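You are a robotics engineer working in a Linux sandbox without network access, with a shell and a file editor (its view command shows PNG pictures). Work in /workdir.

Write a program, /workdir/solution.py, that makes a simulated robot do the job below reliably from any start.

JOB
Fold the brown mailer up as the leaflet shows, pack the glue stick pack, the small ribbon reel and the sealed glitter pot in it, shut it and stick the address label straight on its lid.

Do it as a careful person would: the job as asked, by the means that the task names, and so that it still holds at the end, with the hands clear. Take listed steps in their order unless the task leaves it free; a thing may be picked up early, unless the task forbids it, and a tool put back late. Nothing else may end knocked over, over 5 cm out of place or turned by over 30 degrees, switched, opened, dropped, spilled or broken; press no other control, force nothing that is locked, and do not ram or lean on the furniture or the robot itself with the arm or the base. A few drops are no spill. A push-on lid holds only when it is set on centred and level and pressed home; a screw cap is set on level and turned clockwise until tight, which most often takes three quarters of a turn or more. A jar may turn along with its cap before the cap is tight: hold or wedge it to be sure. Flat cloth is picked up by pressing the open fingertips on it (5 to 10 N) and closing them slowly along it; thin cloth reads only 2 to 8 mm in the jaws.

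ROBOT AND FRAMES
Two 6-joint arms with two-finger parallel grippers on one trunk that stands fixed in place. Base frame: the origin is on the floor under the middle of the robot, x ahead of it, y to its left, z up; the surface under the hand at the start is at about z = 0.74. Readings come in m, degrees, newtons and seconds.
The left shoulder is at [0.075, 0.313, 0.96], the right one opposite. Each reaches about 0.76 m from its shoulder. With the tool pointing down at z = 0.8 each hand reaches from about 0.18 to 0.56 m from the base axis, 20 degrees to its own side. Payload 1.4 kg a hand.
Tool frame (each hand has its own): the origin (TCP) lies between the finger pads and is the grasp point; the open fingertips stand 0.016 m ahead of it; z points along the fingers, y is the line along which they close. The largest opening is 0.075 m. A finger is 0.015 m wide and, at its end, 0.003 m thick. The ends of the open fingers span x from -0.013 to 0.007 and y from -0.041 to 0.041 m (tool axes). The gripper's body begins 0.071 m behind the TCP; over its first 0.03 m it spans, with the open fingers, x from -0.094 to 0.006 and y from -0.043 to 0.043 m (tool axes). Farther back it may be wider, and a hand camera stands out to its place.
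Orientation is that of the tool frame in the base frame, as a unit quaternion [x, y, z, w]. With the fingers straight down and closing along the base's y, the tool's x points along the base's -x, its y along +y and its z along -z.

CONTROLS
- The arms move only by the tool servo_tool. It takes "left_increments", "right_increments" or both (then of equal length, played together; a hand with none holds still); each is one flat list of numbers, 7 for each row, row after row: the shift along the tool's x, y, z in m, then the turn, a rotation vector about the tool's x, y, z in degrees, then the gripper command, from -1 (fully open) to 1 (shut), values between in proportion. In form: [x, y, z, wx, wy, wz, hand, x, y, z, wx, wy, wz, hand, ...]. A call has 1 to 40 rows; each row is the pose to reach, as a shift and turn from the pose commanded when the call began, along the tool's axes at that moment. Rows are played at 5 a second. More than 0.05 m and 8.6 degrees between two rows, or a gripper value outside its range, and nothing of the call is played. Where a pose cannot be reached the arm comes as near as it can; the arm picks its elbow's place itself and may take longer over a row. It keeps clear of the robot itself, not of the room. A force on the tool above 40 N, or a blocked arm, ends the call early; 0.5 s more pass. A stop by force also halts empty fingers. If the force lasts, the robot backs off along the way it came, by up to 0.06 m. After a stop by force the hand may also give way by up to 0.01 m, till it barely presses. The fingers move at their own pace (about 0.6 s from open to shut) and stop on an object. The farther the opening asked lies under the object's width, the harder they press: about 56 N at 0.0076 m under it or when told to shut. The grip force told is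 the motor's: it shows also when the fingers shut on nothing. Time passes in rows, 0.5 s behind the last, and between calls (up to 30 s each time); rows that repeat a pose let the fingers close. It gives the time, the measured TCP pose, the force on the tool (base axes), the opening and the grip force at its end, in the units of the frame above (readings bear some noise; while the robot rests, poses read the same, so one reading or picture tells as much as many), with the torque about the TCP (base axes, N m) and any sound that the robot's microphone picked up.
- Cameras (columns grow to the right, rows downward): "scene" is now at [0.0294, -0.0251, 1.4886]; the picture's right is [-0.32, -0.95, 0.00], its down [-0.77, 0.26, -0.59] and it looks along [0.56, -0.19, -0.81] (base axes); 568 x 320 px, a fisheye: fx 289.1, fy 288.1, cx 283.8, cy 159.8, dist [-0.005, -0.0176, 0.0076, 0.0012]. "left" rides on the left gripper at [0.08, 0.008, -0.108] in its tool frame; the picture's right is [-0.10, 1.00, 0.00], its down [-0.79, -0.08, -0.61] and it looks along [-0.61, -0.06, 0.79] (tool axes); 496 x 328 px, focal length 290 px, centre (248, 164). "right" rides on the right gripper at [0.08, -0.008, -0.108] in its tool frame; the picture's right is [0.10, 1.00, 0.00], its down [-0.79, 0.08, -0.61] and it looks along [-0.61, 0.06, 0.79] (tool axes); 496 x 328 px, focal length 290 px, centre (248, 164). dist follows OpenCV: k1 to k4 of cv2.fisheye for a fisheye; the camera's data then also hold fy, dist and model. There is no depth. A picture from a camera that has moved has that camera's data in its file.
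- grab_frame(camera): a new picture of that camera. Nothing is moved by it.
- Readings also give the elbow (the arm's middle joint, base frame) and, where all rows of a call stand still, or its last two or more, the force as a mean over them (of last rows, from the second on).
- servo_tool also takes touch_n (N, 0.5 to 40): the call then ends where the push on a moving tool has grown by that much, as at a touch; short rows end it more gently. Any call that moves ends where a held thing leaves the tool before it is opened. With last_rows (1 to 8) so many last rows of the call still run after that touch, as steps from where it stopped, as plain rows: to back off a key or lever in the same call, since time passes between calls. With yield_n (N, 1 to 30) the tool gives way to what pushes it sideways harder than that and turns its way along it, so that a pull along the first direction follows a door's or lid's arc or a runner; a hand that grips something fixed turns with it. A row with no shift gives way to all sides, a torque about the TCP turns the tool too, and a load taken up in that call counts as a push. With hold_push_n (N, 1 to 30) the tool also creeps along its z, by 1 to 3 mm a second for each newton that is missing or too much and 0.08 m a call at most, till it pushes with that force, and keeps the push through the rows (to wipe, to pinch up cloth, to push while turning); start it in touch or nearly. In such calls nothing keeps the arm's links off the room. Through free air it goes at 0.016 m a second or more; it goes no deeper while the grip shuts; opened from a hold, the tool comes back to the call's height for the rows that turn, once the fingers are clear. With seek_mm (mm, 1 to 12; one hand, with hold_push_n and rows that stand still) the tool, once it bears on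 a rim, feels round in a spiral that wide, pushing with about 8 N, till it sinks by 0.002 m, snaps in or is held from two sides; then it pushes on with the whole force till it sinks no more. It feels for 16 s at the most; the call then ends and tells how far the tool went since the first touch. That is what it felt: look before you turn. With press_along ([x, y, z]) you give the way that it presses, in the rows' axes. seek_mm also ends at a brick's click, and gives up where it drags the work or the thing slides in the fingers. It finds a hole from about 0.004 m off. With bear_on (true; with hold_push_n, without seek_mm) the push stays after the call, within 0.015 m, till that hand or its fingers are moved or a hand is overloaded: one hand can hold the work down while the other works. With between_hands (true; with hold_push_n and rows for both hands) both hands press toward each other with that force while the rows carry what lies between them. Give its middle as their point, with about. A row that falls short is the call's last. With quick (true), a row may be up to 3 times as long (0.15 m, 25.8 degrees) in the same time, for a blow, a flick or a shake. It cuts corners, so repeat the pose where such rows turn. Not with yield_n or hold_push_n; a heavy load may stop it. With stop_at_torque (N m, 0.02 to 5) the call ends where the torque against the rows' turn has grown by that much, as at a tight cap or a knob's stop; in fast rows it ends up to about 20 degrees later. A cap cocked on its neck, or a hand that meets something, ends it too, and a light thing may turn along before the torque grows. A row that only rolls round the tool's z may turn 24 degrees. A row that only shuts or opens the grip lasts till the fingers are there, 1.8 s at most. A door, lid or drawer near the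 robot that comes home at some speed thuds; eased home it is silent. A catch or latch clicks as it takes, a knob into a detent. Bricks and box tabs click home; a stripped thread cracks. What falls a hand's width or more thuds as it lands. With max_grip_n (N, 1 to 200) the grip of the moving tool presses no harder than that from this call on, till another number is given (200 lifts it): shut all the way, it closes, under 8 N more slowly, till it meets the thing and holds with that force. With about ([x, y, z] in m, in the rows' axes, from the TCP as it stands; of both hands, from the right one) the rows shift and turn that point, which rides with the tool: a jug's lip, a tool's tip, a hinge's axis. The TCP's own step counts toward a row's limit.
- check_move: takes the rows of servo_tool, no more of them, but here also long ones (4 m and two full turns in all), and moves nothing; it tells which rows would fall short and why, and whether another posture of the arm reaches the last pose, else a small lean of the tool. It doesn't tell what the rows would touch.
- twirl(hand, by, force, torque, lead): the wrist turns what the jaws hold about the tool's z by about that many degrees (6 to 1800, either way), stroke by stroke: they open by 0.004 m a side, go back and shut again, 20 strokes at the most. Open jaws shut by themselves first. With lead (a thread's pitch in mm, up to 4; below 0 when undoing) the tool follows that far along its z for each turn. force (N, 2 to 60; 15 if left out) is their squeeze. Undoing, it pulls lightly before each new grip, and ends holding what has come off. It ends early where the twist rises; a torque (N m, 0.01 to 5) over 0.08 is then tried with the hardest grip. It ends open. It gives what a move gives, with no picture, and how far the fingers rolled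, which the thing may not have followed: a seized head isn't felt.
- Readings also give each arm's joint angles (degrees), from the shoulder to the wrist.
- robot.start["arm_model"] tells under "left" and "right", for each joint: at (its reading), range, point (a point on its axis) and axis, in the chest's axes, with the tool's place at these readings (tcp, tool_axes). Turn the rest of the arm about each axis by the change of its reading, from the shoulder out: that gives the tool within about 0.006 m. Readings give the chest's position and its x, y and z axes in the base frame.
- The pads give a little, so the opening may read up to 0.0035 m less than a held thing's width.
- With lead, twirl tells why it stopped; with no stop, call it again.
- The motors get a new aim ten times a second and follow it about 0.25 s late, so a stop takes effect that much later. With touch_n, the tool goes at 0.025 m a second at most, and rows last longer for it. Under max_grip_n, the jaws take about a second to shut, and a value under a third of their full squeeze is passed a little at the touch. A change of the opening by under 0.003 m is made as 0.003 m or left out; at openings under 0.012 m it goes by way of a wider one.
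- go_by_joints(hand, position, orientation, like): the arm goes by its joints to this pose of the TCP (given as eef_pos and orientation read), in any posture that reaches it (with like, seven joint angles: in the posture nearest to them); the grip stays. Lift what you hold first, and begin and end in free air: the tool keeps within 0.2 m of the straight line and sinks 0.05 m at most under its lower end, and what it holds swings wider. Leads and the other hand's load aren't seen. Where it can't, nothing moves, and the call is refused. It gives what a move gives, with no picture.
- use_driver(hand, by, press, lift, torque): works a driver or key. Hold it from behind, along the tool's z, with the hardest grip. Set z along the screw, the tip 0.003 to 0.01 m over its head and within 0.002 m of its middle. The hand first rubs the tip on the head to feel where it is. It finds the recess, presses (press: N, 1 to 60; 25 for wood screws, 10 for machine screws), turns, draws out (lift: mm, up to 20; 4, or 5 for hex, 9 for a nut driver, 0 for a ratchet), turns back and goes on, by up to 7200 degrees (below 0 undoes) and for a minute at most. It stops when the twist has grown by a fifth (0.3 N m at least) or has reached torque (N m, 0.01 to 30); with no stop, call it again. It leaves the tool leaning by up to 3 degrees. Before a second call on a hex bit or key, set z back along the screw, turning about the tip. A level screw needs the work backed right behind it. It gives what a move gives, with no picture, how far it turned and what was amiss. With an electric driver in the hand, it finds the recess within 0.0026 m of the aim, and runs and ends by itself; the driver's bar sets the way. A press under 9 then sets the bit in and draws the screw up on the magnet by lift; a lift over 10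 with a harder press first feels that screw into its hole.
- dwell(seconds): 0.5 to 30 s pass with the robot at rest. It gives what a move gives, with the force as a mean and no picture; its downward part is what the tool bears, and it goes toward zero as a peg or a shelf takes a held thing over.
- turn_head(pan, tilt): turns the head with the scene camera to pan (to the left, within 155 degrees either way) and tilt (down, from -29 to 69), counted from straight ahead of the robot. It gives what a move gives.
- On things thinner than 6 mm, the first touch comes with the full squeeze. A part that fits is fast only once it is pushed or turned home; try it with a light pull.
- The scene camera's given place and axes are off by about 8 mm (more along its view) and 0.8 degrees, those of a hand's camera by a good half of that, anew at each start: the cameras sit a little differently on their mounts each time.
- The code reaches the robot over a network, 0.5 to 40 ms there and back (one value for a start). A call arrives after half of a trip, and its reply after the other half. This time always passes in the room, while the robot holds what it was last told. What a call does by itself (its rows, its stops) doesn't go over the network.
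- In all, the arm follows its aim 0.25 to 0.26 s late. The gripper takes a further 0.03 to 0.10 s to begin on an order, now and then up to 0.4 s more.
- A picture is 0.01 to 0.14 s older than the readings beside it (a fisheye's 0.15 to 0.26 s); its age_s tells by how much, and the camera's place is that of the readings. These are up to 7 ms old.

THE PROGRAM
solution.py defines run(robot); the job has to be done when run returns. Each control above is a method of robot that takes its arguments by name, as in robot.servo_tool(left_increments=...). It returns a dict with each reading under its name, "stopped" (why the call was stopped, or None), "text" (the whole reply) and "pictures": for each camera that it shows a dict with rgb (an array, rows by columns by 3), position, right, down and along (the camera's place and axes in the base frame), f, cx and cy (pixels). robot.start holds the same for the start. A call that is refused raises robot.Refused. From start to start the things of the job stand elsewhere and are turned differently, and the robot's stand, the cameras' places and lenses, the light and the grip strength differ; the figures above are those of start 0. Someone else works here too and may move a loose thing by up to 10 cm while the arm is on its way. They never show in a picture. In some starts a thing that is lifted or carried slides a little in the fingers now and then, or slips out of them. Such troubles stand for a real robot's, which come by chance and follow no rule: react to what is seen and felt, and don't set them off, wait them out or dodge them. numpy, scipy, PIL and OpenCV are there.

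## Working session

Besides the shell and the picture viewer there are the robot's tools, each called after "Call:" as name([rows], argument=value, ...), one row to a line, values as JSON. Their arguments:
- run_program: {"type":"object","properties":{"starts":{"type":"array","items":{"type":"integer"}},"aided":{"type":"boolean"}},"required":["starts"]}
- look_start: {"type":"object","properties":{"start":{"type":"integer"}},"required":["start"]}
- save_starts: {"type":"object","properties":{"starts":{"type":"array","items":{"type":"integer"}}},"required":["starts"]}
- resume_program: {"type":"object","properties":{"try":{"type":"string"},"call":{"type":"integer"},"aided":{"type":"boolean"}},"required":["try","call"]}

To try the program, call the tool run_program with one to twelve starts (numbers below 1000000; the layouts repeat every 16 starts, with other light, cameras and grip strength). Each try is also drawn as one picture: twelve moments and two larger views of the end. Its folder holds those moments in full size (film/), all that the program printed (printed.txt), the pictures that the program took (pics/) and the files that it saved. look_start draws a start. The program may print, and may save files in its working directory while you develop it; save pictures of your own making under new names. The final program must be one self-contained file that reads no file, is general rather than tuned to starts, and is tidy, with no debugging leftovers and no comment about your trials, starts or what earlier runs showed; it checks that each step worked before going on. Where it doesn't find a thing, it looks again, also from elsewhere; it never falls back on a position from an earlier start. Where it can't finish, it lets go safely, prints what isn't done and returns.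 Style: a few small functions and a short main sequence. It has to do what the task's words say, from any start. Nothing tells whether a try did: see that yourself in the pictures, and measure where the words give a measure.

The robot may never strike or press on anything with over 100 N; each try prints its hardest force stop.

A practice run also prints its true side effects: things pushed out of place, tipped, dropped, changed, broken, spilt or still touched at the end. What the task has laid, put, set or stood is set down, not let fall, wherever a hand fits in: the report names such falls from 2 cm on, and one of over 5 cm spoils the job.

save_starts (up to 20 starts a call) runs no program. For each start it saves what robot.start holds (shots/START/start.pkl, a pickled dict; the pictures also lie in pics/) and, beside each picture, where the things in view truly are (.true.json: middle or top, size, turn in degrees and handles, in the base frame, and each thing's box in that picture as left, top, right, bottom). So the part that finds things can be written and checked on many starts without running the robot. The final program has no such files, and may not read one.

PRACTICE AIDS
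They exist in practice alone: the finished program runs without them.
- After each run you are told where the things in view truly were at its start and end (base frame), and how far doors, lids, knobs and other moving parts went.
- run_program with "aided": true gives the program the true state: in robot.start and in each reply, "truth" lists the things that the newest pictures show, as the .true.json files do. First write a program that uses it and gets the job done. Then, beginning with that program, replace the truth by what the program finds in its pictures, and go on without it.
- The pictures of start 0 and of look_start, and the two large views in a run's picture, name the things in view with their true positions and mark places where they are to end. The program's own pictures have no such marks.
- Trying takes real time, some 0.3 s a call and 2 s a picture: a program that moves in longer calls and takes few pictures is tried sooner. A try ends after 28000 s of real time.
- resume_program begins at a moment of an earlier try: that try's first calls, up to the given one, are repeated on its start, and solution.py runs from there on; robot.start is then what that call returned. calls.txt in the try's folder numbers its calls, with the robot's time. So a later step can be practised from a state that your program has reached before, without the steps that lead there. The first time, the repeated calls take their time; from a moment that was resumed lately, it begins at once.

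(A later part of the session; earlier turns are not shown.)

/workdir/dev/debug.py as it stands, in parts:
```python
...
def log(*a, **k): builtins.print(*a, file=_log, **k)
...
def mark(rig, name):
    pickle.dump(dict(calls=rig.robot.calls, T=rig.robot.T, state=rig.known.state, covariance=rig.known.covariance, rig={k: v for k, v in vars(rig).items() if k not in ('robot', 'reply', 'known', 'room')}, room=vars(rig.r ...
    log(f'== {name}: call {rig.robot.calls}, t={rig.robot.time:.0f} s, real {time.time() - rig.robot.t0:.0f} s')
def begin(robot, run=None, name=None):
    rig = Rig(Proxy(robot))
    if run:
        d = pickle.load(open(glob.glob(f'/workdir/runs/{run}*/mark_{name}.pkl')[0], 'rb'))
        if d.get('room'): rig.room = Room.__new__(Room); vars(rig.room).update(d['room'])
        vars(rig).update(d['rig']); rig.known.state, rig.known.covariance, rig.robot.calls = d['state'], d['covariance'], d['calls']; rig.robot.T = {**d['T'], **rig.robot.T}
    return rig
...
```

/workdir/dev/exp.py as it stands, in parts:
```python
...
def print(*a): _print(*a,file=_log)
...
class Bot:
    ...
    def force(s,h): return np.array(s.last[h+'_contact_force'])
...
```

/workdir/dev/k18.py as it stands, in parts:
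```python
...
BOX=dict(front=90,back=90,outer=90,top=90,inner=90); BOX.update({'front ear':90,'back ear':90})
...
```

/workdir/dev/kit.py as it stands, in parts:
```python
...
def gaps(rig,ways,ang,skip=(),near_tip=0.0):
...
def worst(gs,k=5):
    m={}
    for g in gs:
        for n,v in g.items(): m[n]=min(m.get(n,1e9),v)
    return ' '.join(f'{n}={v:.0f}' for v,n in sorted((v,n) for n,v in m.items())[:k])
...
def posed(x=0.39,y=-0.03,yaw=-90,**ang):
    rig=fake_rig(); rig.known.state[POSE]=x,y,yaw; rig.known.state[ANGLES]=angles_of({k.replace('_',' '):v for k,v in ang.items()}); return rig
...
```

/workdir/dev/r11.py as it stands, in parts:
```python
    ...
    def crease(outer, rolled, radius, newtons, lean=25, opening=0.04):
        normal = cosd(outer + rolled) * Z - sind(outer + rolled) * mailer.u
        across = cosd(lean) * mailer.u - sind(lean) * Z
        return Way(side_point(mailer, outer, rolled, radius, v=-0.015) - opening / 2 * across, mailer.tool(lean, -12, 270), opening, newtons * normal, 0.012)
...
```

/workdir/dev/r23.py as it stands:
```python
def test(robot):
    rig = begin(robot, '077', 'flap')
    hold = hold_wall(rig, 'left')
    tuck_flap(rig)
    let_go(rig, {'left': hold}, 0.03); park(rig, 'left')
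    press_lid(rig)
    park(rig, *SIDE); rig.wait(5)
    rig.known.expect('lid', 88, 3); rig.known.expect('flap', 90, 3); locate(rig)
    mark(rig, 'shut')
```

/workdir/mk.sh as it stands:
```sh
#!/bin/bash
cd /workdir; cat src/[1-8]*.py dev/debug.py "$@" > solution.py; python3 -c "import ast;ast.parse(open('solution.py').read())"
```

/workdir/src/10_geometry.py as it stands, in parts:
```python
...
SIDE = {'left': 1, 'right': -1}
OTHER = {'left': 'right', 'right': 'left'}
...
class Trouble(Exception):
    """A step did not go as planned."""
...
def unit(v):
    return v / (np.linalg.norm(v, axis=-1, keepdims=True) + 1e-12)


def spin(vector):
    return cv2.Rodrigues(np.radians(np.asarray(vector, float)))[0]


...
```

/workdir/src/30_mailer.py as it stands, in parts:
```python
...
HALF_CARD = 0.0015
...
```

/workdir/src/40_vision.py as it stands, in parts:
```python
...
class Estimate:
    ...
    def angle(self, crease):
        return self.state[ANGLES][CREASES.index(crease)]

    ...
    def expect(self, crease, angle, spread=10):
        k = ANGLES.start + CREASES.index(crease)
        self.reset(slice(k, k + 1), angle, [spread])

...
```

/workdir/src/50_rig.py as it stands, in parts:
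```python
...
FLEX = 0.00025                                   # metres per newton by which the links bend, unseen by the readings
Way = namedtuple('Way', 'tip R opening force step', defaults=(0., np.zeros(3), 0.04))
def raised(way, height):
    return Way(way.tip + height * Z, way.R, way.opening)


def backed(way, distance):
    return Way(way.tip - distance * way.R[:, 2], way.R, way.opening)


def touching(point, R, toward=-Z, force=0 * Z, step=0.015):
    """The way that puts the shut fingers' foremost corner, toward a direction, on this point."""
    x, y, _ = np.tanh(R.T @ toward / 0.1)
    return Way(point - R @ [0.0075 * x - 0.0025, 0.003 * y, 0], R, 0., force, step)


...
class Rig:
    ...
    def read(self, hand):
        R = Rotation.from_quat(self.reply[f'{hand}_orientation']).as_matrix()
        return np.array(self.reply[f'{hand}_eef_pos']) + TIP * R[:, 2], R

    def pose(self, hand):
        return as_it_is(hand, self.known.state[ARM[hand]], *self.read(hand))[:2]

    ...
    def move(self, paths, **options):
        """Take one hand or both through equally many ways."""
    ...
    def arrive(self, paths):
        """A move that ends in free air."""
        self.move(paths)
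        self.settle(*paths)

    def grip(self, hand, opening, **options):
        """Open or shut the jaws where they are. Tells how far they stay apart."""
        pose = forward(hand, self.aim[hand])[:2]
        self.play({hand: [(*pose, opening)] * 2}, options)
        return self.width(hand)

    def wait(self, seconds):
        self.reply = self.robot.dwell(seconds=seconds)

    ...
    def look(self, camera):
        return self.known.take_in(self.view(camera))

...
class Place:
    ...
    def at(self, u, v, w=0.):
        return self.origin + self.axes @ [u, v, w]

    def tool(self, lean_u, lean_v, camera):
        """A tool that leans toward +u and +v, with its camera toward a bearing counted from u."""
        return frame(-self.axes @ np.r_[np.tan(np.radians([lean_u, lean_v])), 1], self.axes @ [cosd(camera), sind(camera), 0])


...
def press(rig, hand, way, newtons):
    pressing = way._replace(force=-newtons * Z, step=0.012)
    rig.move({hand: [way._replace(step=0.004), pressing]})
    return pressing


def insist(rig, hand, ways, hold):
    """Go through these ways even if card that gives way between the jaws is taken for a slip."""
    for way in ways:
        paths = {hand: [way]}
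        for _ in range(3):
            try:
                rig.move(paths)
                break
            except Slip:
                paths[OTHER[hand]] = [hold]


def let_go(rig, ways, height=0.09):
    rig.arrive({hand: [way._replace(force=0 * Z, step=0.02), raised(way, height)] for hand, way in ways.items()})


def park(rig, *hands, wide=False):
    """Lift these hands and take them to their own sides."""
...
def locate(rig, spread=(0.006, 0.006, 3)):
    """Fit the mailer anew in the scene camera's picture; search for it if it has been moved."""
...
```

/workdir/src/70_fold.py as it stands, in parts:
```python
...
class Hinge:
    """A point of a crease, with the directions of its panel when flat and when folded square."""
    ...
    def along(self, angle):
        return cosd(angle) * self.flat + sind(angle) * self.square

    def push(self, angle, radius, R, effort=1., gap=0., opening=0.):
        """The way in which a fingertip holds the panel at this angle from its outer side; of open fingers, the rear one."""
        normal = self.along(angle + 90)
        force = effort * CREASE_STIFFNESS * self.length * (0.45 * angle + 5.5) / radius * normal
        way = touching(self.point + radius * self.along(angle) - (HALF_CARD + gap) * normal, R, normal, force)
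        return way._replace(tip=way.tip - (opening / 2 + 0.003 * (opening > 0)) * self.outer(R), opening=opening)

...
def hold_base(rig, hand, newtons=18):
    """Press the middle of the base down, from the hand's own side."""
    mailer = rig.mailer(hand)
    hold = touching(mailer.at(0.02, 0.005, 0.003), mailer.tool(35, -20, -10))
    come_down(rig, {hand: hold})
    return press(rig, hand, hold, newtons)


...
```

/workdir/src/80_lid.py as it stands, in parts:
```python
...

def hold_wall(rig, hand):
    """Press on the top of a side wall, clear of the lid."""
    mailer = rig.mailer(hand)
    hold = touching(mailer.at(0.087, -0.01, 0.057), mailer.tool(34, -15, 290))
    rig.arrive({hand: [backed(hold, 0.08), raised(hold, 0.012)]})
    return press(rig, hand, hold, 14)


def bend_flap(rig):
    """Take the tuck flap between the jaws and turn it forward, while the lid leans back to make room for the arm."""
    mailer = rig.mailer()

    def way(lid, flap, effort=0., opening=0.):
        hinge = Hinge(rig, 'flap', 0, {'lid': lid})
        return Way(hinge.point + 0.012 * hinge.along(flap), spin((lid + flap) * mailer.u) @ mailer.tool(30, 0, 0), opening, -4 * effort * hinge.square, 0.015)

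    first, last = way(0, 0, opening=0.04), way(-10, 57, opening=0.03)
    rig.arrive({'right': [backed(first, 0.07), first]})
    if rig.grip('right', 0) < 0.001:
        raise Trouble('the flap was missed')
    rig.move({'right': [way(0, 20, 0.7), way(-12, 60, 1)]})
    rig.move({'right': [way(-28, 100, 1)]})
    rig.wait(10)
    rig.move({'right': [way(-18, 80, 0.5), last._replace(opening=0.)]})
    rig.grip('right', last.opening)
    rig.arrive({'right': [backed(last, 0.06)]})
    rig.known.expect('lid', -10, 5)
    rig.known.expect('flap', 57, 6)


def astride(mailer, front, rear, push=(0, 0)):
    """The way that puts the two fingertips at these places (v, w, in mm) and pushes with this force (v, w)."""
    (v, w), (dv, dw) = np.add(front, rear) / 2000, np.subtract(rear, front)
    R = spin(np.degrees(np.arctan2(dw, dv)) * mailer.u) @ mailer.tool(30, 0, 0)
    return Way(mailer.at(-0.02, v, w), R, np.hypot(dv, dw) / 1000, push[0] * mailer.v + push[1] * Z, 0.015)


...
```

View /workdir/runs/078_start9/film.png

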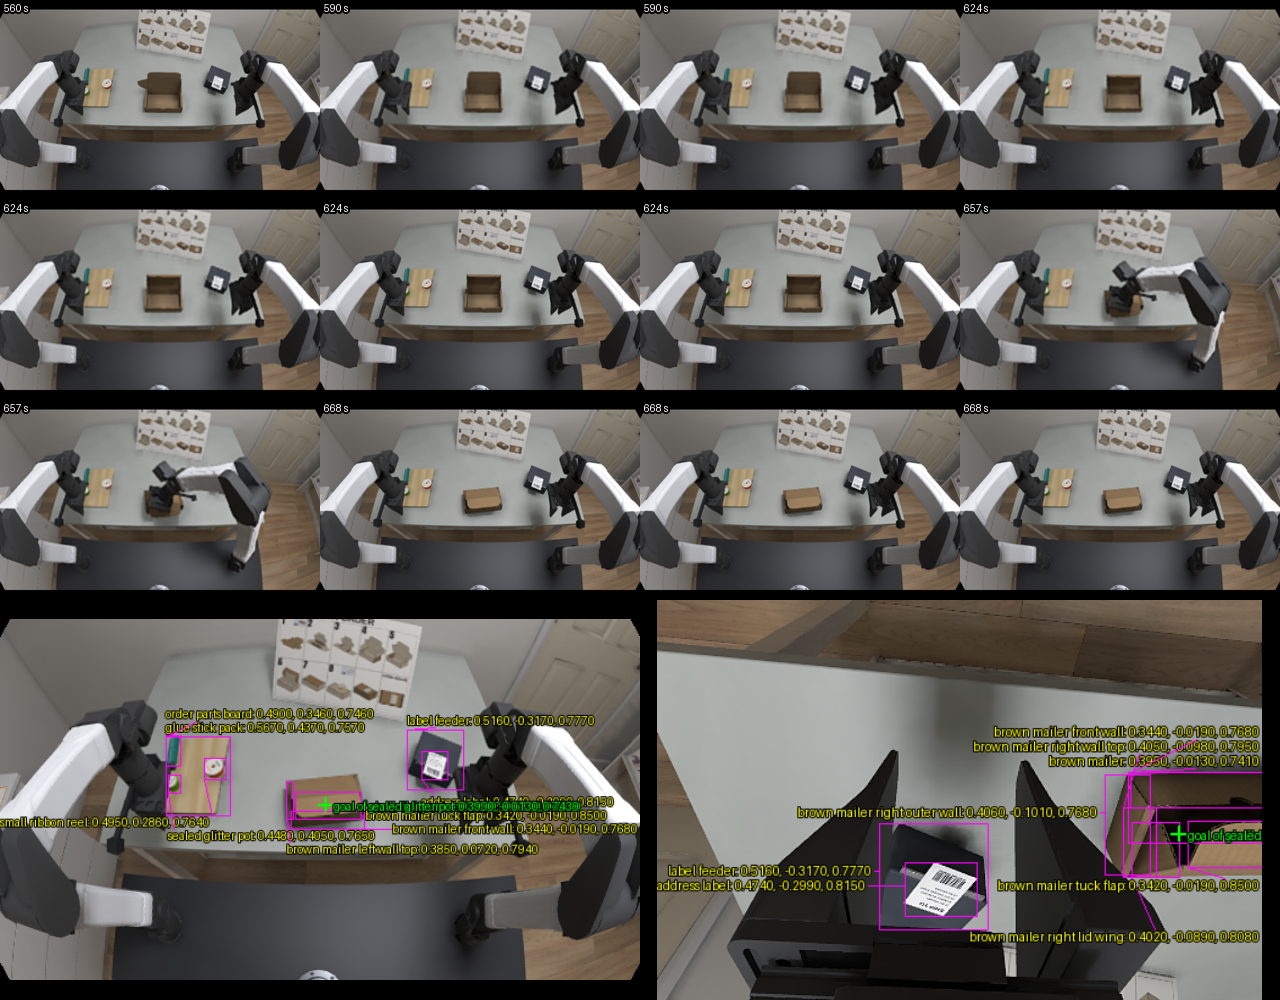

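```bash
cd /workdir && python3 - <<'E'
s=open('src/80_lid.py').read()
s=s[:s.index('\n\ndef astride')]+'''

def astride(mailer, front, rear, push=(0, 0), u=-0.052):
    """The way that puts the two fingertips at these places (v, w, in mm) and pushes with this force (v, w)."""
    (v, w), (dv, dw) = np.add(front, rear) / 2000, np.subtract(rear, front)
    R = spin(np.degrees(np.arctan2(dw, dv)) * mailer.u) @ mailer.tool(30, 0, 0)
    return Way(mailer.at(u, v, w) + 0.003 * Z, R, np.hypot(dv, dw) / 1000, push[0] * mailer.v + push[1] * Z, 0.015)


def trace(rig, hand, ways):
    """Go through these ways, each time making up for what the soft arm fell short of the one before."""
    extra = 0 * Z
    for way in ways:
        rig.move({hand: [way._replace(tip=way.tip + extra)]})
        extra = np.clip(extra + 0.8 * (way.tip + FLEX * way.force - rig.pose(hand)[0]), -0.025, 0.025)


def tuck_flap(rig):
    """Lower the lid by its flap, then squeeze the corner between them till the flap passes inside the front wall."""
    mailer, hinge = rig.mailer(), Hinge(rig, 'flap', -0.052)
    way = lambda *args: astride(mailer, *args)
    first = Way(hinge.point + 0.03 * hinge.along(rig.known.angle('flap')) + 0.02 * mailer.v + 0.02 * Z, mailer.tool(30, 0, 0), 0.04)
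    rig.arrive({'right': [raised(first, 0.03), first]})
    rig.move({'right': [way((3, 161), (43, 161), (-1, -1.5)), way((-28, 139), (18, 139), (0, -1.5))]})
    trace(rig, 'right', [way((-46, 114), (3, 113), (1, -1.5)), way((-39, 105), (3, 111), (4, -1)), way((-32, 99), (3, 111), (5.5, -0.5)),
                         way((-29, 96), (2, 110), (6, 0)), way((-35, 83), (-6, 102), (6, -0.5)), way((-38, 71), (-12, 93), (6, -1)),
                         way((-40, 61), (-16, 86), (6, -1.5))])
    rig.move({'right': [way((-66, 62), (-17, 83), (0, -3))]})


def press_lid(rig):
    way = lambda *args: astride(rig.mailer(), *args)
    rig.move({'right': [way((-72, 58), (-22, 70), (-1, -6))]})
    last = way((-74, 56), (-24, 56), (0, -15))
    rig.move({'right': [last]})
    rig.wait(10)
    let_go(rig, {'right': last}, 0.06)
'''
s=s.replace("""mailer.at(0.087, -0.01, 0.057), mailer.tool(34, -15, 290))""","""mailer.at(0.087, -0.02, 0.057), mailer.tool(32, -15, 290))""").replace("return press(rig, hand, hold, 14)","return press(rig, hand, hold, newtons)").replace("def hold_wall(rig, hand):","def hold_wall(rig, hand, newtons):")
open('src/80_lid.py','w').write(s)
E
sed -i "s/hold_wall(rig, 'left')/hold_wall(rig, 'left', 21); rig.move({'left': [hold._replace(force=hold.force - 2 * rig.mailer().v)]})/" dev/r23.py; ./mk.sh dev/r23.py
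```

```text
(no output)
```

Call:
resume_program(try="077_start9", call=283, aided=true)

```text
start 9: the program ran to its end; ended at 630 s after 3 calls; force stops 0; side effects: order box left roll is still touched; picture: runs/079_start9/film.png
truly, at the start (base frame, m): brown mailer middle [0.428, 0.02, 0.741], turned -122.0 degrees; glue stick pack middle [0.567, 0.437, 0.757], turned -169.0 degrees; brown mailer inside top [0.431, 0.018, 0.743], turned -122.0 degrees; small ribbon reel middle [0.495, 0.286, 0.764], turned 36.0 degrees; sealed glitter pot middle [0.448, 0.405, 0.765], turned 146.0 degrees; address label middle [0.488, -0.289, 0.815], turned -122.0 degrees; label feeder middle [0.527, -0.314, 0.777], turned -122.0 degrees; brown mailer right inner wall middle [0.336, -0.128, 0.741], turned to -0.0 degrees (shut 90.0, open 0.0); brown mailer right wall top middle [0.351, -0.103, 0.741], turned to -0.0 degrees (shut 90.0, open 0.0); order parts board middle [0.49, 0.346, 0.746], turned -90.0 degrees; brown mailer right back ear middle [0.436, -0.112, 0.741], turned to 0.0 degrees (shut 90.0, open 0.0); brown mailer right outer wall middle [0.367, -0.078, 0.741], turned to -0.0 degrees (shut 90.0, open 0.0); brown mailer right lid wing middle [0.509, -0.144, 0.741], turned to 0.0 degrees (shut 90.0, open 0.0); brown mailer right front ear middle [0.306, -0.031, 0.741], turned to -0.0 degrees (shut 90.0, open 0.0)
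truly, at the end (base frame, m): brown mailer middle [0.394, -0.019, 0.741], turned -90.0 degrees; glue stick pack middle [0.567, 0.437, 0.757], turned -169.0 degrees; brown mailer inside top [0.398, -0.019, 0.743], turned -90.0 degrees; small ribbon reel middle [0.495, 0.286, 0.764], turned 36.0 degrees; sealed glitter pot middle [0.448, 0.405, 0.765], turned 146.0 degrees; address label middle [0.474, -0.299, 0.815], turned -114.0 degrees; brown mailer left wall top middle [0.394, 0.065, 0.794], turned to 94.1 degrees (shut 90.0, open 0.0); brown mailer left outer wall middle [0.394, 0.069, 0.768], turned to 90.5 degrees (shut 90.0, open 0.0); brown mailer left inner wall middle [0.394, 0.062, 0.768], turned to 85.1 degrees (shut 90.0, open 0.0); brown mailer left lid wing middle [0.434, 0.057, 0.847], turned to 91.1 degrees (shut 90.0, open 0.0); brown mailer front wall middle [0.342, -0.019, 0.768], turned to 89.9 degrees (shut 90.0, open 0.0); brown mailer back wall middle [0.445, -0.019, 0.768], turned to 89.4 degrees (shut 90.0, open 0.0); brown mailer lid middle [0.453, -0.019, 0.844], turned to -7.6 degrees (shut 90.0, open 0.0); brown mailer tuck flap middle [0.443, -0.019, 0.909], turned to 55.4 degrees (shut 90.0, open 0.0); brown mailer right wall top middle [0.394, -0.105, 0.795], turned to 85.9 degrees (shut 90.0, open 0.0); brown mailer right inner wall middle [0.394, -0.101, 0.769], turned to 93.3 degrees (shut 90.0, open 0.0)
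truly, parts that move: brown mailer right inner wall turns from 90 (shut) to 0 (open) degrees: -0 at the start, -0 to 93.3 on the way, 93.3 at the end; brown mailer right wall top turns from 90 (shut) to 0 (open) degrees: -0 at the start, -0 to 85.9 on the way, 85.9 at the end; brown mailer right back ear turns from 90 (shut) to 0 (open) degrees: 0 at the start, 0 to 0 on the way, 0 at the end; brown mailer right outer wall turns from 90 (shut) to 0 (open) degrees: -0 at the start, -0 to 89.5 on the way, 89.5 at the end; brown mailer right lid wing turns from 90 (shut) to 0 (open) degrees: 0 at the start, 0 to 91 on the way, 91 at the end; brown mailer right front ear turns from 90 (shut) to 0 (open) degrees: -0 at the start, -0 to -0 on the way, -0 at the end; brown mailer left wall top turns from 90 (shut) to 0 (open) degrees: 94.8 at the start, 94.1 to 94.8 on the way, 94.1 at the end; brown mailer left lid wing turns from 90 (shut) to 0 (open) degrees: 91.1 at the start, 91.1 to 91.1 on the way, 91.1 at the end
```

```bash
cd /workdir && cut -c1-140 $(ls -d runs/* | tail -1)/log.txt
```

```text
284 arrive: l(-85 -15 73) e(-2 1 1) F(-1 -2 -0) w0 | (394 -19 741) -90 t0 back=89 flap=55 front=90 LbackE=89 LfrontE=89 Linner=84 Louter=90 
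285 press: l(-89 -21 52) e(-6 -5 -8) F(-2 -2 22) w0 | (394 -19 741) -90 t0 
286 test: l(-89 -25 51) e(-5 -9 -9) F(-2 3 20) w0 | (394 -19 741) -90 t0 Louter=90
   !! a pose is out of reach {'right': [-4, 9]}
286 arrive: r(280 -150 190) e(332 -213 -3) F(-0 -1 0) w30 | (394 -19 741) -90 t0 
Traceback (most recent call last):
  File "solution.py", line 1326, in run
    try: test(robot)
         ~~~~^^^^^^^
  File "solution.py", line 1335, in test
    tuck_flap(rig)
    ~~~~~~~~~^^^^^
  File "solution.py", line 1235, in tuck_flap
    rig.arrive({'right': [raised(first, 0.03), first]})
    ~~~~~~~~~~^^^^^^^^^^^^^^^^^^^^^^^^^^^^^^^^^^^^^^^^^
  File "solution.py", line 581, in arrive
    self.move(paths)
    ~~~~~~~~~^^^^^^^
  File "solution.py", line 1286, in _dbg_move
    try: _move(rig, paths, *a, **k)
         ~~~~~^^^^^^^^^^^^^^^^^^^^^
  File "solution.py", line 545, in move
    raise Trouble('a pose is out of reach')
<run_path>.Trouble: a pose is out of reach
```

```bash
cd /workdir && python3 - <<'E'
s=open('src/80_lid.py').read()
s=s[:s.index('\n\ndef bend_flap')]+'''

def tilted(mailer, forward):
    """A tool that closes along v and leans to its own side, turned forward about the lid's crease."""
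    return spin(forward * np.cross(mailer.v, Z)) @ mailer.tool(30, 0, 0)


def bend_flap(rig, hand):
    """Take the tuck flap between the jaws and turn it forward, while the lid leans back to make room for the arm."""
    def way(lid, flap, effort=0., opening=0.):
        hinge = Hinge(rig, 'flap', 0, {'lid': lid})
        return Way(hinge.point + 0.012 * hinge.along(flap), tilted(rig.mailer(hand), lid + flap), opening, -4 * effort * hinge.square, 0.015)

    first, last = way(0, 0, opening=0.04), way(-10, 57, opening=0.03)
    rig.arrive({hand: [backed(first, 0.06), first]})
    if rig.grip(hand, 0) < 0.001:
        raise Trouble('the flap was missed')
    rig.move({hand: [way(0, 20, 0.7), way(-12, 60, 1), way(-28, 100, 1)]})
    rig.wait(10)
    rig.move({hand: [way(-18, 80, 0.5), last._replace(opening=0.)]})
    rig.grip(hand, last.opening)
    rig.arrive({hand: [backed(last, 0.06)]})
    rig.known.expect('lid', -10, 5)
    rig.known.expect('flap', 57, 6)


def astride(mailer, front, rear, push=(0, 0)):
    """The way that puts the two fingertips at these places (v, w, in mm) and pushes with this force (v, w)."""
    (v, w), (dv, dw) = np.add(front, rear) / 2000, np.subtract(rear, front)
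    return Way(mailer.at(-0.052, v, w + 0.003), tilted(mailer, np.degrees(np.arctan2(dw, dv))), np.hypot(dv, dw) / 1000,
               push[0] * mailer.v + push[1] * Z, 0.015)


def trace(rig, hand, ways):
    """Go through these ways, each time making up for what the soft arm fell short of the one before."""
    extra = 0 * Z
    for way in ways:
        rig.move({hand: [way._replace(tip=way.tip + extra)]})
        extra = np.clip(extra + 0.8 * (way.tip + FLEX * way.force - rig.pose(hand)[0]), -0.025, 0.025)


def tuck_flap(rig, hand):
    """Lower the lid by its flap, then squeeze the corner between them till the flap passes inside the front wall."""
    mailer, hinge = rig.mailer(hand), Hinge(rig, 'flap')
    way = lambda *args: astride(mailer, *args)
    _, v, w = 1000 * (hinge.point + 0.03 * hinge.along(rig.known.angle('flap')) - mailer.origin) @ mailer.axes
    first = way((v, w + 16), (v + 30, w + 22))
    rig.arrive({hand: [raised(first, 0.015), first]})
    rig.move({hand: [way((3, 161), (43, 165), (-1, -1.5)), way((-28, 139), (18, 139), (0, -1.5))]})
    trace(rig, hand, [way((-46, 114), (3, 113), (1, -1.5)), way((-39, 105), (3, 111), (4, -1)), way((-32, 99), (3, 111), (5.5, -0.5)),
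                      way((-29, 96), (2, 110), (6, 0)), way((-35, 83), (-6, 102), (6, -0.5)), way((-38, 71), (-12, 93), (6, -1)),
                      way((-40, 61), (-16, 86), (6, -1.5))])
    rig.move({hand: [way((-66, 62), (-17, 83), (0, -3))]})


def press_lid(rig, hand):
    way = lambda *args: astride(rig.mailer(hand), *args)
    rig.move({hand: [way((-72, 58), (-22, 70), (-1, -6))]})
    last = way((-74, 56), (-24, 56), (0, -15))
    rig.move({hand: [last]})
    rig.wait(10)
    let_go(rig, {hand: last}, 0.06)
'''
open('src/80_lid.py','w').write(s)
E
cat > dev/k22.py <<'E'
exec(open('/workdir/dev/k18.py').read().split('for hand in SIDE')[0])
BOX['wing']=91
for hand in SIDE:
 for x,y in (0.38,0.02),(0.41,0.02),(0.41,-0.04),(0.39,-0.11):
  rig=posed(x,y,-90,**BOX); m=rig.mailer(hand); mh=rig.mailer(OTHER[hand]); gs=[]
  hold=touching(mh.at(0.087, -0.02, 0.057), mh.tool(32, -15, 290),force=-21*Z)
  for a,b,p,an in ((45,207),(75,213),(0,0),(-8,55)),((3,161),(43,165),(-1,-1.5),(10,68)),((-46,114),(3,113),(1,-1),(42,75)),((-29,96),(2,110),(6,0),(42,116)),((-40,61),(-16,86),(6,-1.5),(66,116)):
    g=gaps(rig,{hand:astride(m,a,b,p),OTHER[hand]:hold},{**BOX,'lid':an[0],'flap':an[1]}); gs.append({k:v for k,v in g.items() if k[2:] in('joint','stand') or ':' not in k})
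  print(hand,x,y,[round(g[hand[0]+':joint']) for g in gs],worst(gs,4))
E
python3 dev/k22.py
```

```text
left 0.38 0.02 [37, 43, 53, 58, 39] hands=5 wrists=23 l:joint=37 l:stand=45
left 0.41 0.02 [33, 39, 49, 64, 43] hands=5 wrists=23 l:joint=33 l:stand=45
left 0.41 -0.04 [12, 34, 45, 73, 57] hands=5 l:joint=12 wrists=17 l:stand=45
left 0.39 -0.11 [-19, 8, 33, 66, 63] l:joint=-19 hands=5 wrists=10 r:joint=44
right 0.38 0.02 [34, 41, 51, 67, 48] hands=8 wrists=20 r:joint=34 l:joint=43
right 0.41 0.02 [23, 37, 47, 71, 52] hands=8 wrists=19 r:joint=23 l:stand=45
right 0.41 -0.04 [34, 40, 49, 60, 39] hands=8 wrists=25 r:joint=34 l:stand=45
right 0.39 -0.11 [38, 43, 52, 45, 23] hands=8 r:joint=23 wrists=32 l:stand=45
```

```bash
cd /workdir && cat > dev/k22.py <<'E'
exec(open('/workdir/dev/k18.py').read().split('for hand in SIDE')[0])
BOX['wing']=91; hand='right'
for L in 30,38:
 def tilted(mailer, forward): return spin(forward * np.cross(mailer.v, Z)) @ mailer.tool(L, 0, 0)
 for T in (32,-15,290),(32,-5,270),(32,-5,255),(36,-10,310),(32,0,250),(34,-10,270):
  o=[]
  for x,y in (0.41,0.02),(0.39,-0.11):
   rig=posed(x,y,-90,**BOX); m=rig.mailer(hand); mh=rig.mailer(OTHER[hand]); gs=[]
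   hold=touching(mh.at(0.087, -0.02, 0.057), mh.tool(*T),force=-21*Z)
   for a,b,p,an in ((45,207),(75,213),(0,0),(-8,55)),((3,161),(43,165),(-1,-1.5),(10,68)),((-46,114),(3,113),(1,-1),(42,75)),((-29,96),(2,110),(6,0),(42,116)),((-40,61),(-16,86),(6,-1.5),(66,116)):
    g=gaps(rig,{hand:astride(m,a,b,p),OTHER[hand]:hold},{**BOX,'lid':an[0],'flap':an[1]}); gs.append({k:v for k,v in g.items() if k[2:] in('joint','stand') or ':' not in k or k in('l:lid','l:flap','l:Lwing')})
   o.append(worst(gs,5))
  print(L,T,' | '.join(o))
E
python3 dev/k22.py
```

```text
30 (32, -15, 290) l:Lwing=3 l:lid=5 hands=8 l:flap=13 wrists=19 | l:Lwing=3 l:lid=5 hands=8 l:flap=13 r:joint=23
30 (32, -5, 270) l:Lwing=4 l:lid=10 l:flap=17 hands=22 r:joint=23 | l:Lwing=4 l:lid=10 l:flap=17 hands=22 r:joint=23
30 (32, -5, 255) l:Lwing=2 l:lid=10 l:flap=10 r:joint=23 hands=24 | l:Lwing=2 l:lid=10 l:flap=10 r:joint=23 hands=24
30 (36, -10, 310) hands=-3 l:Lwing=-1 l:lid=2 l:flap=6 wrists=18 | hands=-3 l:Lwing=-1 l:lid=2 l:flap=6 r:joint=23
30 (32, 0, 250) l:Lwing=1 l:flap=8 l:lid=9 hands=22 r:joint=23 | l:Lwing=1 l:flap=8 l:lid=9 hands=22 r:joint=23
30 (34, -10, 270) l:Lwing=4 l:lid=11 l:flap=18 r:joint=23 hands=26 | l:Lwing=4 l:lid=11 l:flap=18 r:joint=23 hands=26
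38 (32, -15, 290) l:Lwing=3 l:lid=5 l:flap=13 hands=19 wrists=37 | l:Lwing=3 l:lid=5 l:flap=13 hands=19 r:joint=19
38 (32, -5, 270) l:Lwing=4 l:lid=10 l:flap=17 hands=30 r:joint=41 | l:Lwing=4 l:lid=10 l:flap=17 r:joint=19 hands=30
38 (32, -5, 255) l:Lwing=2 l:lid=10 l:flap=10 hands=32 r:joint=41 | l:Lwing=2 l:lid=10 l:flap=10 r:joint=19 hands=32
38 (36, -10, 310) l:Lwing=-1 l:lid=2 l:flap=6 hands=8 wrists=36 | l:Lwing=-1 l:lid=2 l:flap=6 hands=8 r:joint=19
38 (32, 0, 250) l:Lwing=1 l:flap=8 l:lid=9 hands=32 r:joint=41 | l:Lwing=1 l:flap=8 l:lid=9 r:joint=19 hands=32
38 (34, -10, 270) l:Lwing=4 l:lid=11 l:flap=18 hands=34 r:joint=41 | l:Lwing=4 l:lid=11 l:flap=18 r:joint=19 hands=34
```

```bash
cd /workdir && sed -i "s/mailer.tool(32, -15, 290)/mailer.tool(32, -10, 270)/; s/@ mailer.tool(30, 0, 0)/@ mailer.tool(34, 0, 0)/" src/80_lid.py && cat > dev/r23.py <<'E'
def test(robot):
    rig = begin(robot, '077', 'flap')
    hold = hold_wall(rig, 'left', 20); rig.move({'left': [hold._replace(force=hold.force - 1.5 * rig.mailer().v)]})
    tuck_flap(rig, 'right')
    let_go(rig, {'left': hold}, 0.03); park(rig, 'left')
    press_lid(rig, 'right')
    park(rig, *SIDE); rig.wait(5)
    rig.known.expect('lid', 88, 3); rig.known.expect('flap', 90, 3); locate(rig)
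    mark(rig, 'shut')
E
./mk.sh dev/r23.py
```

```text
(no output)
```

Call:
resume_program(try="077_start9", call=283, aided=true)

```text
start 9: the program ran to its end; ended at 642 s after 11 calls; force stops 0; side effects: order box lid is still touched; order box flap is still touched; order box left roll is still touched; picture: runs/080_start9/film.png
truly, at the start (base frame, m): brown mailer middle [0.428, 0.02, 0.741], turned -122.0 degrees; glue stick pack middle [0.567, 0.437, 0.757], turned -169.0 degrees; brown mailer inside top [0.431, 0.018, 0.743], turned -122.0 degrees; small ribbon reel middle [0.495, 0.286, 0.764], turned 36.0 degrees; sealed glitter pot middle [0.448, 0.405, 0.765], turned 146.0 degrees; address label middle [0.488, -0.289, 0.815], turned -122.0 degrees; label feeder middle [0.527, -0.314, 0.777], turned -122.0 degrees; brown mailer right inner wall middle [0.336, -0.128, 0.741], turned to -0.0 degrees (shut 90.0, open 0.0); brown mailer right wall top middle [0.351, -0.103, 0.741], turned to -0.0 degrees (shut 90.0, open 0.0); order parts board middle [0.49, 0.346, 0.746], turned -90.0 degrees; brown mailer right back ear middle [0.436, -0.112, 0.741], turned to 0.0 degrees (shut 90.0, open 0.0); brown mailer right outer wall middle [0.367, -0.078, 0.741], turned to -0.0 degrees (shut 90.0, open 0.0); brown mailer right lid wing middle [0.509, -0.144, 0.741], turned to 0.0 degrees (shut 90.0, open 0.0); brown mailer right front ear middle [0.306, -0.031, 0.741], turned to -0.0 degrees (shut 90.0, open 0.0)
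truly, at the end (base frame, m): brown mailer middle [0.395, -0.018, 0.743], turned -91.0 degrees; glue stick pack middle [0.567, 0.437, 0.757], turned -169.0 degrees; brown mailer inside top [0.399, -0.018, 0.744], turned -91.0 degrees; small ribbon reel middle [0.495, 0.286, 0.764], turned 36.0 degrees; sealed glitter pot middle [0.448, 0.405, 0.765], turned 146.0 degrees; address label middle [0.474, -0.299, 0.815], turned -114.0 degrees; brown mailer left lid wing middle [0.395, 0.058, 0.816], turned to 92.0 degrees (shut 90.0, open 0.0); brown mailer left wall top middle [0.396, 0.067, 0.796], turned to 94.0 degrees (shut 90.0, open 0.0); brown mailer left front ear middle [0.367, 0.068, 0.767], turned to 89.4 degrees (shut 90.0, open 0.0); brown mailer tuck flap middle [0.366, -0.017, 0.84], turned to 125.9 degrees (shut 90.0, open 0.0); brown mailer left outer wall middle [0.396, 0.07, 0.77], turned to 89.5 degrees (shut 90.0, open 0.0); brown mailer left inner wall middle [0.396, 0.063, 0.77], turned to 85.2 degrees (shut 90.0, open 0.0); brown mailer lid middle [0.406, -0.018, 0.83], turned to 46.1 degrees (shut 90.0, open 0.0); brown mailer front wall middle [0.343, -0.017, 0.768], turned to 89.9 degrees (shut 90.0, open 0.0); brown mailer back wall middle [0.445, -0.019, 0.771], turned to 91.4 degrees (shut 90.0, open 0.0); brown mailer right wall top middle [0.391, -0.103, 0.796], turned to 86.0 degrees (shut 90.0, open 0.0)
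truly, parts that move: brown mailer right inner wall turns from 90 (shut) to 0 (open) degrees: -0 at the start, -0 to 93.3 on the way, 93.3 at the end; brown mailer right wall top turns from 90 (shut) to 0 (open) degrees: -0 at the start, -0 to 86 on the way, 86 at the end; brown mailer right back ear turns from 90 (shut) to 0 (open) degrees: 0 at the start, 0 to 0 on the way, 0 at the end; brown mailer right outer wall turns from 90 (shut) to 0 (open) degrees: -0 at the start, -0 to 89.5 on the way, 89.5 at the end; brown mailer right lid wing turns from 90 (shut) to 0 (open) degrees: 0 at the start, 0 to 91 on the way, 91 at the end; brown mailer right front ear turns from 90 (shut) to 0 (open) degrees: -0 at the start, -0 to -0 on the way, -0 at the end; brown mailer left wall top turns from 90 (shut) to 0 (open) degrees: 94.8 at the start, 94 to 94.8 on the way, 94 at the end; brown mailer left lid wing turns from 90 (shut) to 0 (open) degrees: 91.1 at the start, 91.1 to 92 on the way, 92 at the end
```

```bash
cd /workdir && cut -c1-140 $(ls -d runs/* | tail -1)/log.txt
```

```text
284 arrive: l(-86 -14 74) e(-1 2 3) F(-0 -1 0) w0 | (394 -19 741) -90 t0 back=89 flap=55 front=90 LbackE=89 LfrontE=89 Linner=84 Louter=90 L
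285 press: l(-88 -20 52) e(-4 -4 -7) F(-2 -1 21) w0 | (394 -19 741) -90 t0 
286 test: l(-88 -25 50) e(-3 -8 -9) F(-2 3 20) w0 | (394 -19 741) -90 t0 Louter=90
287 arrive: r(-53 57 194) e(-1 -0 -1) F(3 -4 -1) w30 | (394 -19 741) -90 t0 
288 tuck_flap: r(-53 1 148) e(-1 6 6) F(0 2 3) w46 | (394 -19 741) -90 t0 back=91 flap=80 lid=17
289 trace: r(-52 -14 122) e(-0 7 5) F(-2 3 3) w49 | (394 -19 741) -90 t0 flap=89 lid=32
290 trace: r(-52 -4 121) e(0 19 15) F(2 -1 3) w42 | (393 -19 741) -90 t0 flap=109 lid=30
291 trace: r(-55 2 120) e(-2 32 25) F(0 -0 3) w37 | (393 -19 741) -90 t0 flap=126 lid=23
292 trace: r(-54 -1 117) e(-4 38 34) F(-1 -0 3) w35/2N | (393 -19 741) -90 t0 flap=130 lid=28
293 trace: r(-54 -11 108) e(-6 35 37) F(-1 0 3) w35/2N | (393 -19 741) -90 t0 lid=36
   >> stopped in row 2 (right hand): the held thing left the tool; the commanded pose is now the measured one
   !! a move ended early: stopped in row 2 (right hand): the held thing left the tool; the commanded pose is now the measured one {'right': 
294 trace: r(-56 -20 98) e(-10 30 38) F(0 -1 0) w34/2N | (395 -18 743) -91 t2 flap=126 Louter=90 Lwing=92 lid=46
^^^^^^^^^^^^^^^^^^^^^^^^^^^^^^^^^^^^
                      way((-40, 61), (-16, 86), (6, -1.5))])
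                      ^^^^^^^^^^^^^^^^^^^^^^^^^^^^^^^^^^^^^^
  File "solution.py", line 1228, in trace
    rig.move({hand: [way._replace(tip=way.tip + extra)]})
    ~~~~~~~~^^^^^^^^^^^^^^^^^^^^^^^^^^^^^^^^^^^^^^^^^^^^^
  File "solution.py", line 1289, in _dbg_move
    try: _move(rig, paths, *a, **k)
         ~~~~~^^^^^^^^^^^^^^^^^^^^^
  File "solution.py", line 559, in move
    self.play({hand: rows[hand][first:first + 41] for hand in paths}, options)
    ~~~~~~~~~^^^^^^^^^^^^^^^^^^^^^^^^^^^^^^^^^^^^^^^^^^^^^^^^^^^^^^^^^^^^^^^^^
  File "solution.py", line 577, in play
    raise (Slip if 'left the tool' in why else Trouble)(f'a move ended early: {why}')
<run_path>.Slip: a move ended early: stopped in row 2 (right hand): the held thing left the tool; the commanded pose is now the measured one
```

```bash
cd /workdir && python3 - <<'E'
s=open('src/80_lid.py').read()
s=s[:s.index('\n\ndef astride')]+'''

def astride(rig, lid, flap, closing=0., inward=0., gap=0.):
    """The way that puts one fingertip on the flap and the other on the lid, or level behind it, and turns the lid with a force."""
    hinge = Hinge(rig, 'flap', 0, {'lid': lid})
    front = hinge.point + 0.034 * hinge.along(flap) - (HALF_CARD + gap) * hinge.along(flap + 90)
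    across = hinge.point - 0.025 * hinge.flat - HALF_CARD * hinge.square - front
    across[2] = max(0, across[2])
    R = tilted(rig.mailer(), np.degrees(np.arcsin(unit(across)[2])))
    return Way(front + across / 2 - 0.004 * R[:, 2], R, np.linalg.norm(across), closing * hinge.square - inward * hinge.flat, 0.015)


def trace(rig, hand, ways):
    """Go through these ways, each time making up for what the soft arm fell short of the one before."""
    extra = 0 * Z
    for way in ways:
        insist(rig, hand, [way._replace(tip=way.tip + extra)])
        extra = np.clip(extra + 0.7 * (way.tip + FLEX * way.force - rig.pose(hand)[0]), -0.02, 0.02)


def tuck_flap(rig):
    """Lower the lid by its flap, pinch the corner between them, and carry it down till the flap is inside the front wall."""
    way = lambda *args: astride(rig, *args)
    first = way(rig.known.angle('lid'), rig.known.angle('flap'), 0, 0, 0.012)
    first = first._replace(tip=first.tip + 0.015 * rig.mailer().v, opening=0.03)
    rig.arrive({'right': [raised(first, 0.015), first]})
    rig.move({'right': [way(8, 72, 2, 2), way(24, 85, 2.5, 2.5)]})
    trace(rig, 'right', [way(26, 105, 2.5, 3), way(27, 125, 2.8, 3), way(40, 125, 2.8, 2.5), way(52, 125, 2.8, 2.5), way(60, 125, 2.8, 2.5), way(66, 125, 2.8, 2.5)])
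    insist(rig, 'right', [way(67, 112, 3, 1), way(68, 105, 4, 0, 0.02)])


def press_lid(rig):
    mailer = rig.mailer()
    way = lambda w, newtons: Way(mailer.at(0, -0.045, w), tilted(mailer, 10), 0.055, -newtons * Z, 0.012)
    rig.move({'right': [way(0.068, 7)]})
    rig.move({'right': [way(0.056, 15)]})
    rig.wait(10)
    let_go(rig, {'right': way(0.056, 15)}, 0.06)
'''
open('src/80_lid.py','w').write(s)
s=open('src/50_rig.py').read()
s=s.replace("def insist(rig, hand, ways, hold):","def insist(rig, hand, ways, hold=None):").replace("""                paths[OTHER[hand]] = [hold]""","""                paths.update({OTHER[hand]: [hold]} if hold else {})""")
open('src/50_rig.py','w').write(s)
E
cat > dev/r23.py <<'E'
def test(robot):
    rig = begin(robot, '077', 'flap')
    tuck_flap(rig)
    press_lid(rig)
    park(rig, *SIDE); rig.wait(5)
    rig.known.expect('lid', 88, 3); rig.known.expect('flap', 90, 3); locate(rig)
    mark(rig, 'shut')
E
./mk.sh dev/r23.py; cat > lg.sh <<'E'
#!/bin/bash
d=$(ls -d /workdir/runs/${1}* | tail -1); echo $d; cat $d/log.txt | sed -E "s/ 74[01]\) / /; s/ t0 / /" | cut -c1-${2:-150}
E
```

```text
(no output)
```

Call:
resume_program(try="077_start9", call=283, aided=true)

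```text
start 9: the program ran to its end; ended at 669 s after 25 calls; force stops 0; side effects: none; picture: runs/081_start9/film.png
truly, at the start (base frame, m): brown mailer middle [0.428, 0.02, 0.741], turned -122.0 degrees; glue stick pack middle [0.567, 0.437, 0.757], turned -169.0 degrees; brown mailer inside top [0.431, 0.018, 0.743], turned -122.0 degrees; small ribbon reel middle [0.495, 0.286, 0.764], turned 36.0 degrees; sealed glitter pot middle [0.448, 0.405, 0.765], turned 146.0 degrees; address label middle [0.488, -0.289, 0.815], turned -122.0 degrees; label feeder middle [0.527, -0.314, 0.777], turned -122.0 degrees; brown mailer right inner wall middle [0.336, -0.128, 0.741], turned to -0.0 degrees (shut 90.0, open 0.0); brown mailer right wall top middle [0.351, -0.103, 0.741], turned to -0.0 degrees (shut 90.0, open 0.0); order parts board middle [0.49, 0.346, 0.746], turned -90.0 degrees; brown mailer right back ear middle [0.436, -0.112, 0.741], turned to 0.0 degrees (shut 90.0, open 0.0); brown mailer right outer wall middle [0.367, -0.078, 0.741], turned to -0.0 degrees (shut 90.0, open 0.0); brown mailer right lid wing middle [0.509, -0.144, 0.741], turned to 0.0 degrees (shut 90.0, open 0.0); brown mailer right front ear middle [0.306, -0.031, 0.741], turned to -0.0 degrees (shut 90.0, open 0.0)
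truly, at the end (base frame, m): brown mailer middle [0.442, -0.025, 0.741], turned -89.0 degrees; glue stick pack middle [0.567, 0.437, 0.757], turned -169.0 degrees; brown mailer inside top [0.446, -0.025, 0.743], turned -89.0 degrees; small ribbon reel middle [0.495, 0.286, 0.764], turned 36.0 degrees; sealed glitter pot middle [0.448, 0.405, 0.765], turned 146.0 degrees; address label middle [0.474, -0.299, 0.815], turned -114.0 degrees; brown mailer right lid wing middle [0.45, -0.102, 0.827], turned to 91.0 degrees (shut 90.0, open 0.0); brown mailer right wall top middle [0.443, -0.11, 0.795], turned to 85.9 degrees (shut 90.0, open 0.0); label feeder middle [0.516, -0.317, 0.777], turned -114.0 degrees; order parts board middle [0.49, 0.346, 0.746], turned -90.0 degrees; brown mailer right outer wall middle [0.443, -0.114, 0.768], turned to 89.5 degrees (shut 90.0, open 0.0); brown mailer tuck flap middle [0.416, -0.025, 0.88], turned to 55.1 degrees (shut 90.0, open 0.0); brown mailer left lid wing middle [0.448, 0.052, 0.827], turned to 91.1 degrees (shut 90.0, open 0.0); brown mailer left wall top middle [0.441, 0.06, 0.794], turned to 94.8 degrees (shut 90.0, open 0.0); brown mailer left outer wall middle [0.441, 0.064, 0.768], turned to 89.5 degrees (shut 90.0, open 0.0); brown mailer front wall middle [0.39, -0.026, 0.768], turned to 89.9 degrees (shut 90.0, open 0.0)
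truly, parts that move: brown mailer right inner wall turns from 90 (shut) to 0 (open) degrees: -0 at the start, -0 to 93.3 on the way, 93.3 at the end; brown mailer right wall top turns from 90 (shut) to 0 (open) degrees: -0 at the start, -0 to 85.9 on the way, 85.9 at the end; brown mailer right back ear turns from 90 (shut) to 0 (open) degrees: 0 at the start, 0 to 0 on the way, 0 at the end; brown mailer right outer wall turns from 90 (shut) to 0 (open) degrees: -0 at the start, -0 to 89.5 on the way, 89.5 at the end; brown mailer right lid wing turns from 90 (shut) to 0 (open) degrees: 0 at the start, 0 to 91 on the way, 91 at the end; brown mailer right front ear turns from 90 (shut) to 0 (open) degrees: -0 at the start, -0 to -0 on the way, -0 at the end; brown mailer left wall top turns from 90 (shut) to 0 (open) degrees: 94.8 at the start, 94.8 to 94.8 on the way, 94.8 at the end; brown mailer left lid wing turns from 90 (shut) to 0 (open) degrees: 91.1 at the start, 91.1 to 91.1 on the way, 91.1 at the end
```

```bash
cd /workdir && ./lg.sh
```

```text
/workdir/runs/081_start9
284 arrive: r(1 69 192) e(-1 -1 3) F(0 0 -0) w30 | (394 -19 -90 back=89 flap=55 front=90 LbackE=89 LfrontE=89 Linner=84 Louter=90 Ltop=95 Lwing=91 lid
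285 tuck_flap: r(2 -12 132) e(0 -11 -7) F(1 -2 2) w44 | (389 -20 -91 back=92 flap=82 lid=30
286 insist: r(4 -17 119) e(2 -17 -7) F(-0 -1 4) w39 | (391 -21 -91 flap=90 lid=36
   >> stopped in row 2 (right hand): the held thing left the tool; the commanded pose is now the measured one
   !! a move ended early: stopped in row 2 (right hand): the held thing left the tool; the commanded pose is now the measured one {'right': [61]}
287 insist: r(4 -9 110) e(3 -22 -14) F(0 -1 2) w29/3N | (411 -22 -90 flap=93 lid=46
288 insist: r(7 -7 108) e(6 -21 -17) F(-1 0 3) w29/2N | (414 -23 -90 flap=91 lid=48
289 insist: r(7 -11 98) e(10 -18 -22) F(-0 -1 1) w32 | (423 -25 -90 flap=77 lid=57
290 insist: r(6 -16 92) e(12 -12 -20) F(1 -1 2) w32 | (425 -25 -90 flap=75 lid=62
291 insist: r(5 -20 82) e(14 -8 -20) F(-1 2 2) w32 | (427 -24 -90 flap=74 lid=67
292 insist: r(3 -24 75) e(13 -6 -19) F(-0 1 2) w32 | (430 -24 -90 flap=71 lid=70
293 insist: r(10 -42 59) e(7 -9 -15) F(-1 -1 -0) w36 | (431 -25 -90 flap=65
294 insist: r(18 -65 51) e(15 -21 -24) F(-2 0 -1) w54 | (439 -26 -89 flap=58 lid=36
295 press_lid: r(25 -68 38) e(25 -23 -30) F(1 -3 -0) w54 | (439 -26 -89 
296 press_lid: r(55 -96 1) e(55 -51 -55) F(-1 -1 4) w54 | (439 -26 -89 
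297 wait 10 | (439 -26 -89 
298 arrive: r(0 -42 114) e(0 3 -2) F(1 -1 -1) w54 | (442 -25 -89 flap=55 lid=31
299 arrive: l(-321 -152 189) e(-1 -0 -1) F(1 -1 -0) w0 r(280 -158 190) e(0 -7 -0) F(-0 -2 -2) w54 | (442 -25 -89 
300 wait 5 | (442 -25 -89 
301   look scene FAIL n169 0.09  (401 -20 -90) front=89~1 back=90~1 lid=88~3 flap=90~3 LfrontE=89~2 LbackE=89~2 Louter=90~1 Ltop=87~1 Linner=90~1 Lwin
302 arrive: l(-320 -152 191) e(0 0 1) F(-0 -1 -0) w0 r(281 -147 191) e(1 4 1) F(-1 1 1) w54 | (442 -25 -89 
305   look scene FAIL n156 0.36  (456 -24 -90) front=89~1 back=90~1 lid=88~3 flap=90~3 LfrontE=89~2 LbackE=89~2 Louter=90~1 Ltop=87~1 Linner=90~1 Lwin
308   look scene ok n172 0.51  (451 -29 -90) front=89~1 back=90~1 lid=88~3 flap=90~3 LfrontE=89~2 LbackE=89~2 Louter=90~1 Ltop=87~1 Linner=90~1 Lwing=
== shut: call 308, t=0 s, real 131 s
```

```bash
cd /workdir && python3 - <<'E'
s=open('src/80_lid.py').read()
s=s.replace("hinge = Hinge(rig, 'flap', 0, {'lid': lid})\n    front","hinge = Hinge(rig, 'flap', -0.04, {'lid': lid})\n    front")
s=s.replace("def trace(rig, hand, ways):","def trace(rig, hand, ways, hold):").replace("[way._replace(tip=way.tip + extra)])","[way._replace(tip=way.tip + extra)], hold)")
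s=s[:s.index('def tuck_flap')]+'''def tuck_flap(rig, hold):
    """Lower the lid by its flap, pinch the corner between them, and carry it down till the flap is inside the front wall."""
    way = lambda *args: astride(rig, *args)
    first = way(rig.known.angle('lid'), rig.known.angle('flap'), 0, 0, 0.012)
    first = first._replace(tip=first.tip + 0.015 * rig.mailer().v, opening=0.03)
    rig.arrive({'right': [raised(first, 0.015), first]})
    trace(rig, 'right', [way(8, 72, 1, 1.5), way(22, 85, 1, 2), way(24, 105, 0.5, 3), way(26, 125, 1, 3), way(40, 125, 2, 2.5), way(52, 125, 2, 2.5), way(60, 125, 2, 2.5), way(66, 125, 2, 2.5),
                         way(67, 112, 2.5, 1), way(68, 105, 3, 0, 0.02)], hold)


def press_lid(rig):
    mailer = rig.mailer()
    way = lambda w, newtons: Way(mailer.at(-0.02, -0.045, w), tilted(mailer, 10), 0.055, -newtons * Z, 0.012)
    rig.move({'right': [way(0.068, 7)]})
    rig.move({'right': [way(0.056, 15)]})
    rig.wait(10)
    let_go(rig, {'right': way(0.056, 15)}, 0.06)
'''
open('src/80_lid.py','w').write(s)
E
cat > dev/r23.py <<'E'
def test(robot):
    rig = begin(robot, '077', 'flap')
    hold = hold_wall(rig, 'left', 20)
    tuck_flap(rig, hold)
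    let_go(rig, {'left': hold}, 0.03); park(rig, 'left')
    press_lid(rig)
    park(rig, *SIDE); rig.wait(5)
    rig.known.expect('lid', 88, 3); rig.known.expect('flap', 90, 3); rig.look('scene')
    mark(rig, 'shut')
E
./mk.sh dev/r23.py
```

```text
(no output)
```

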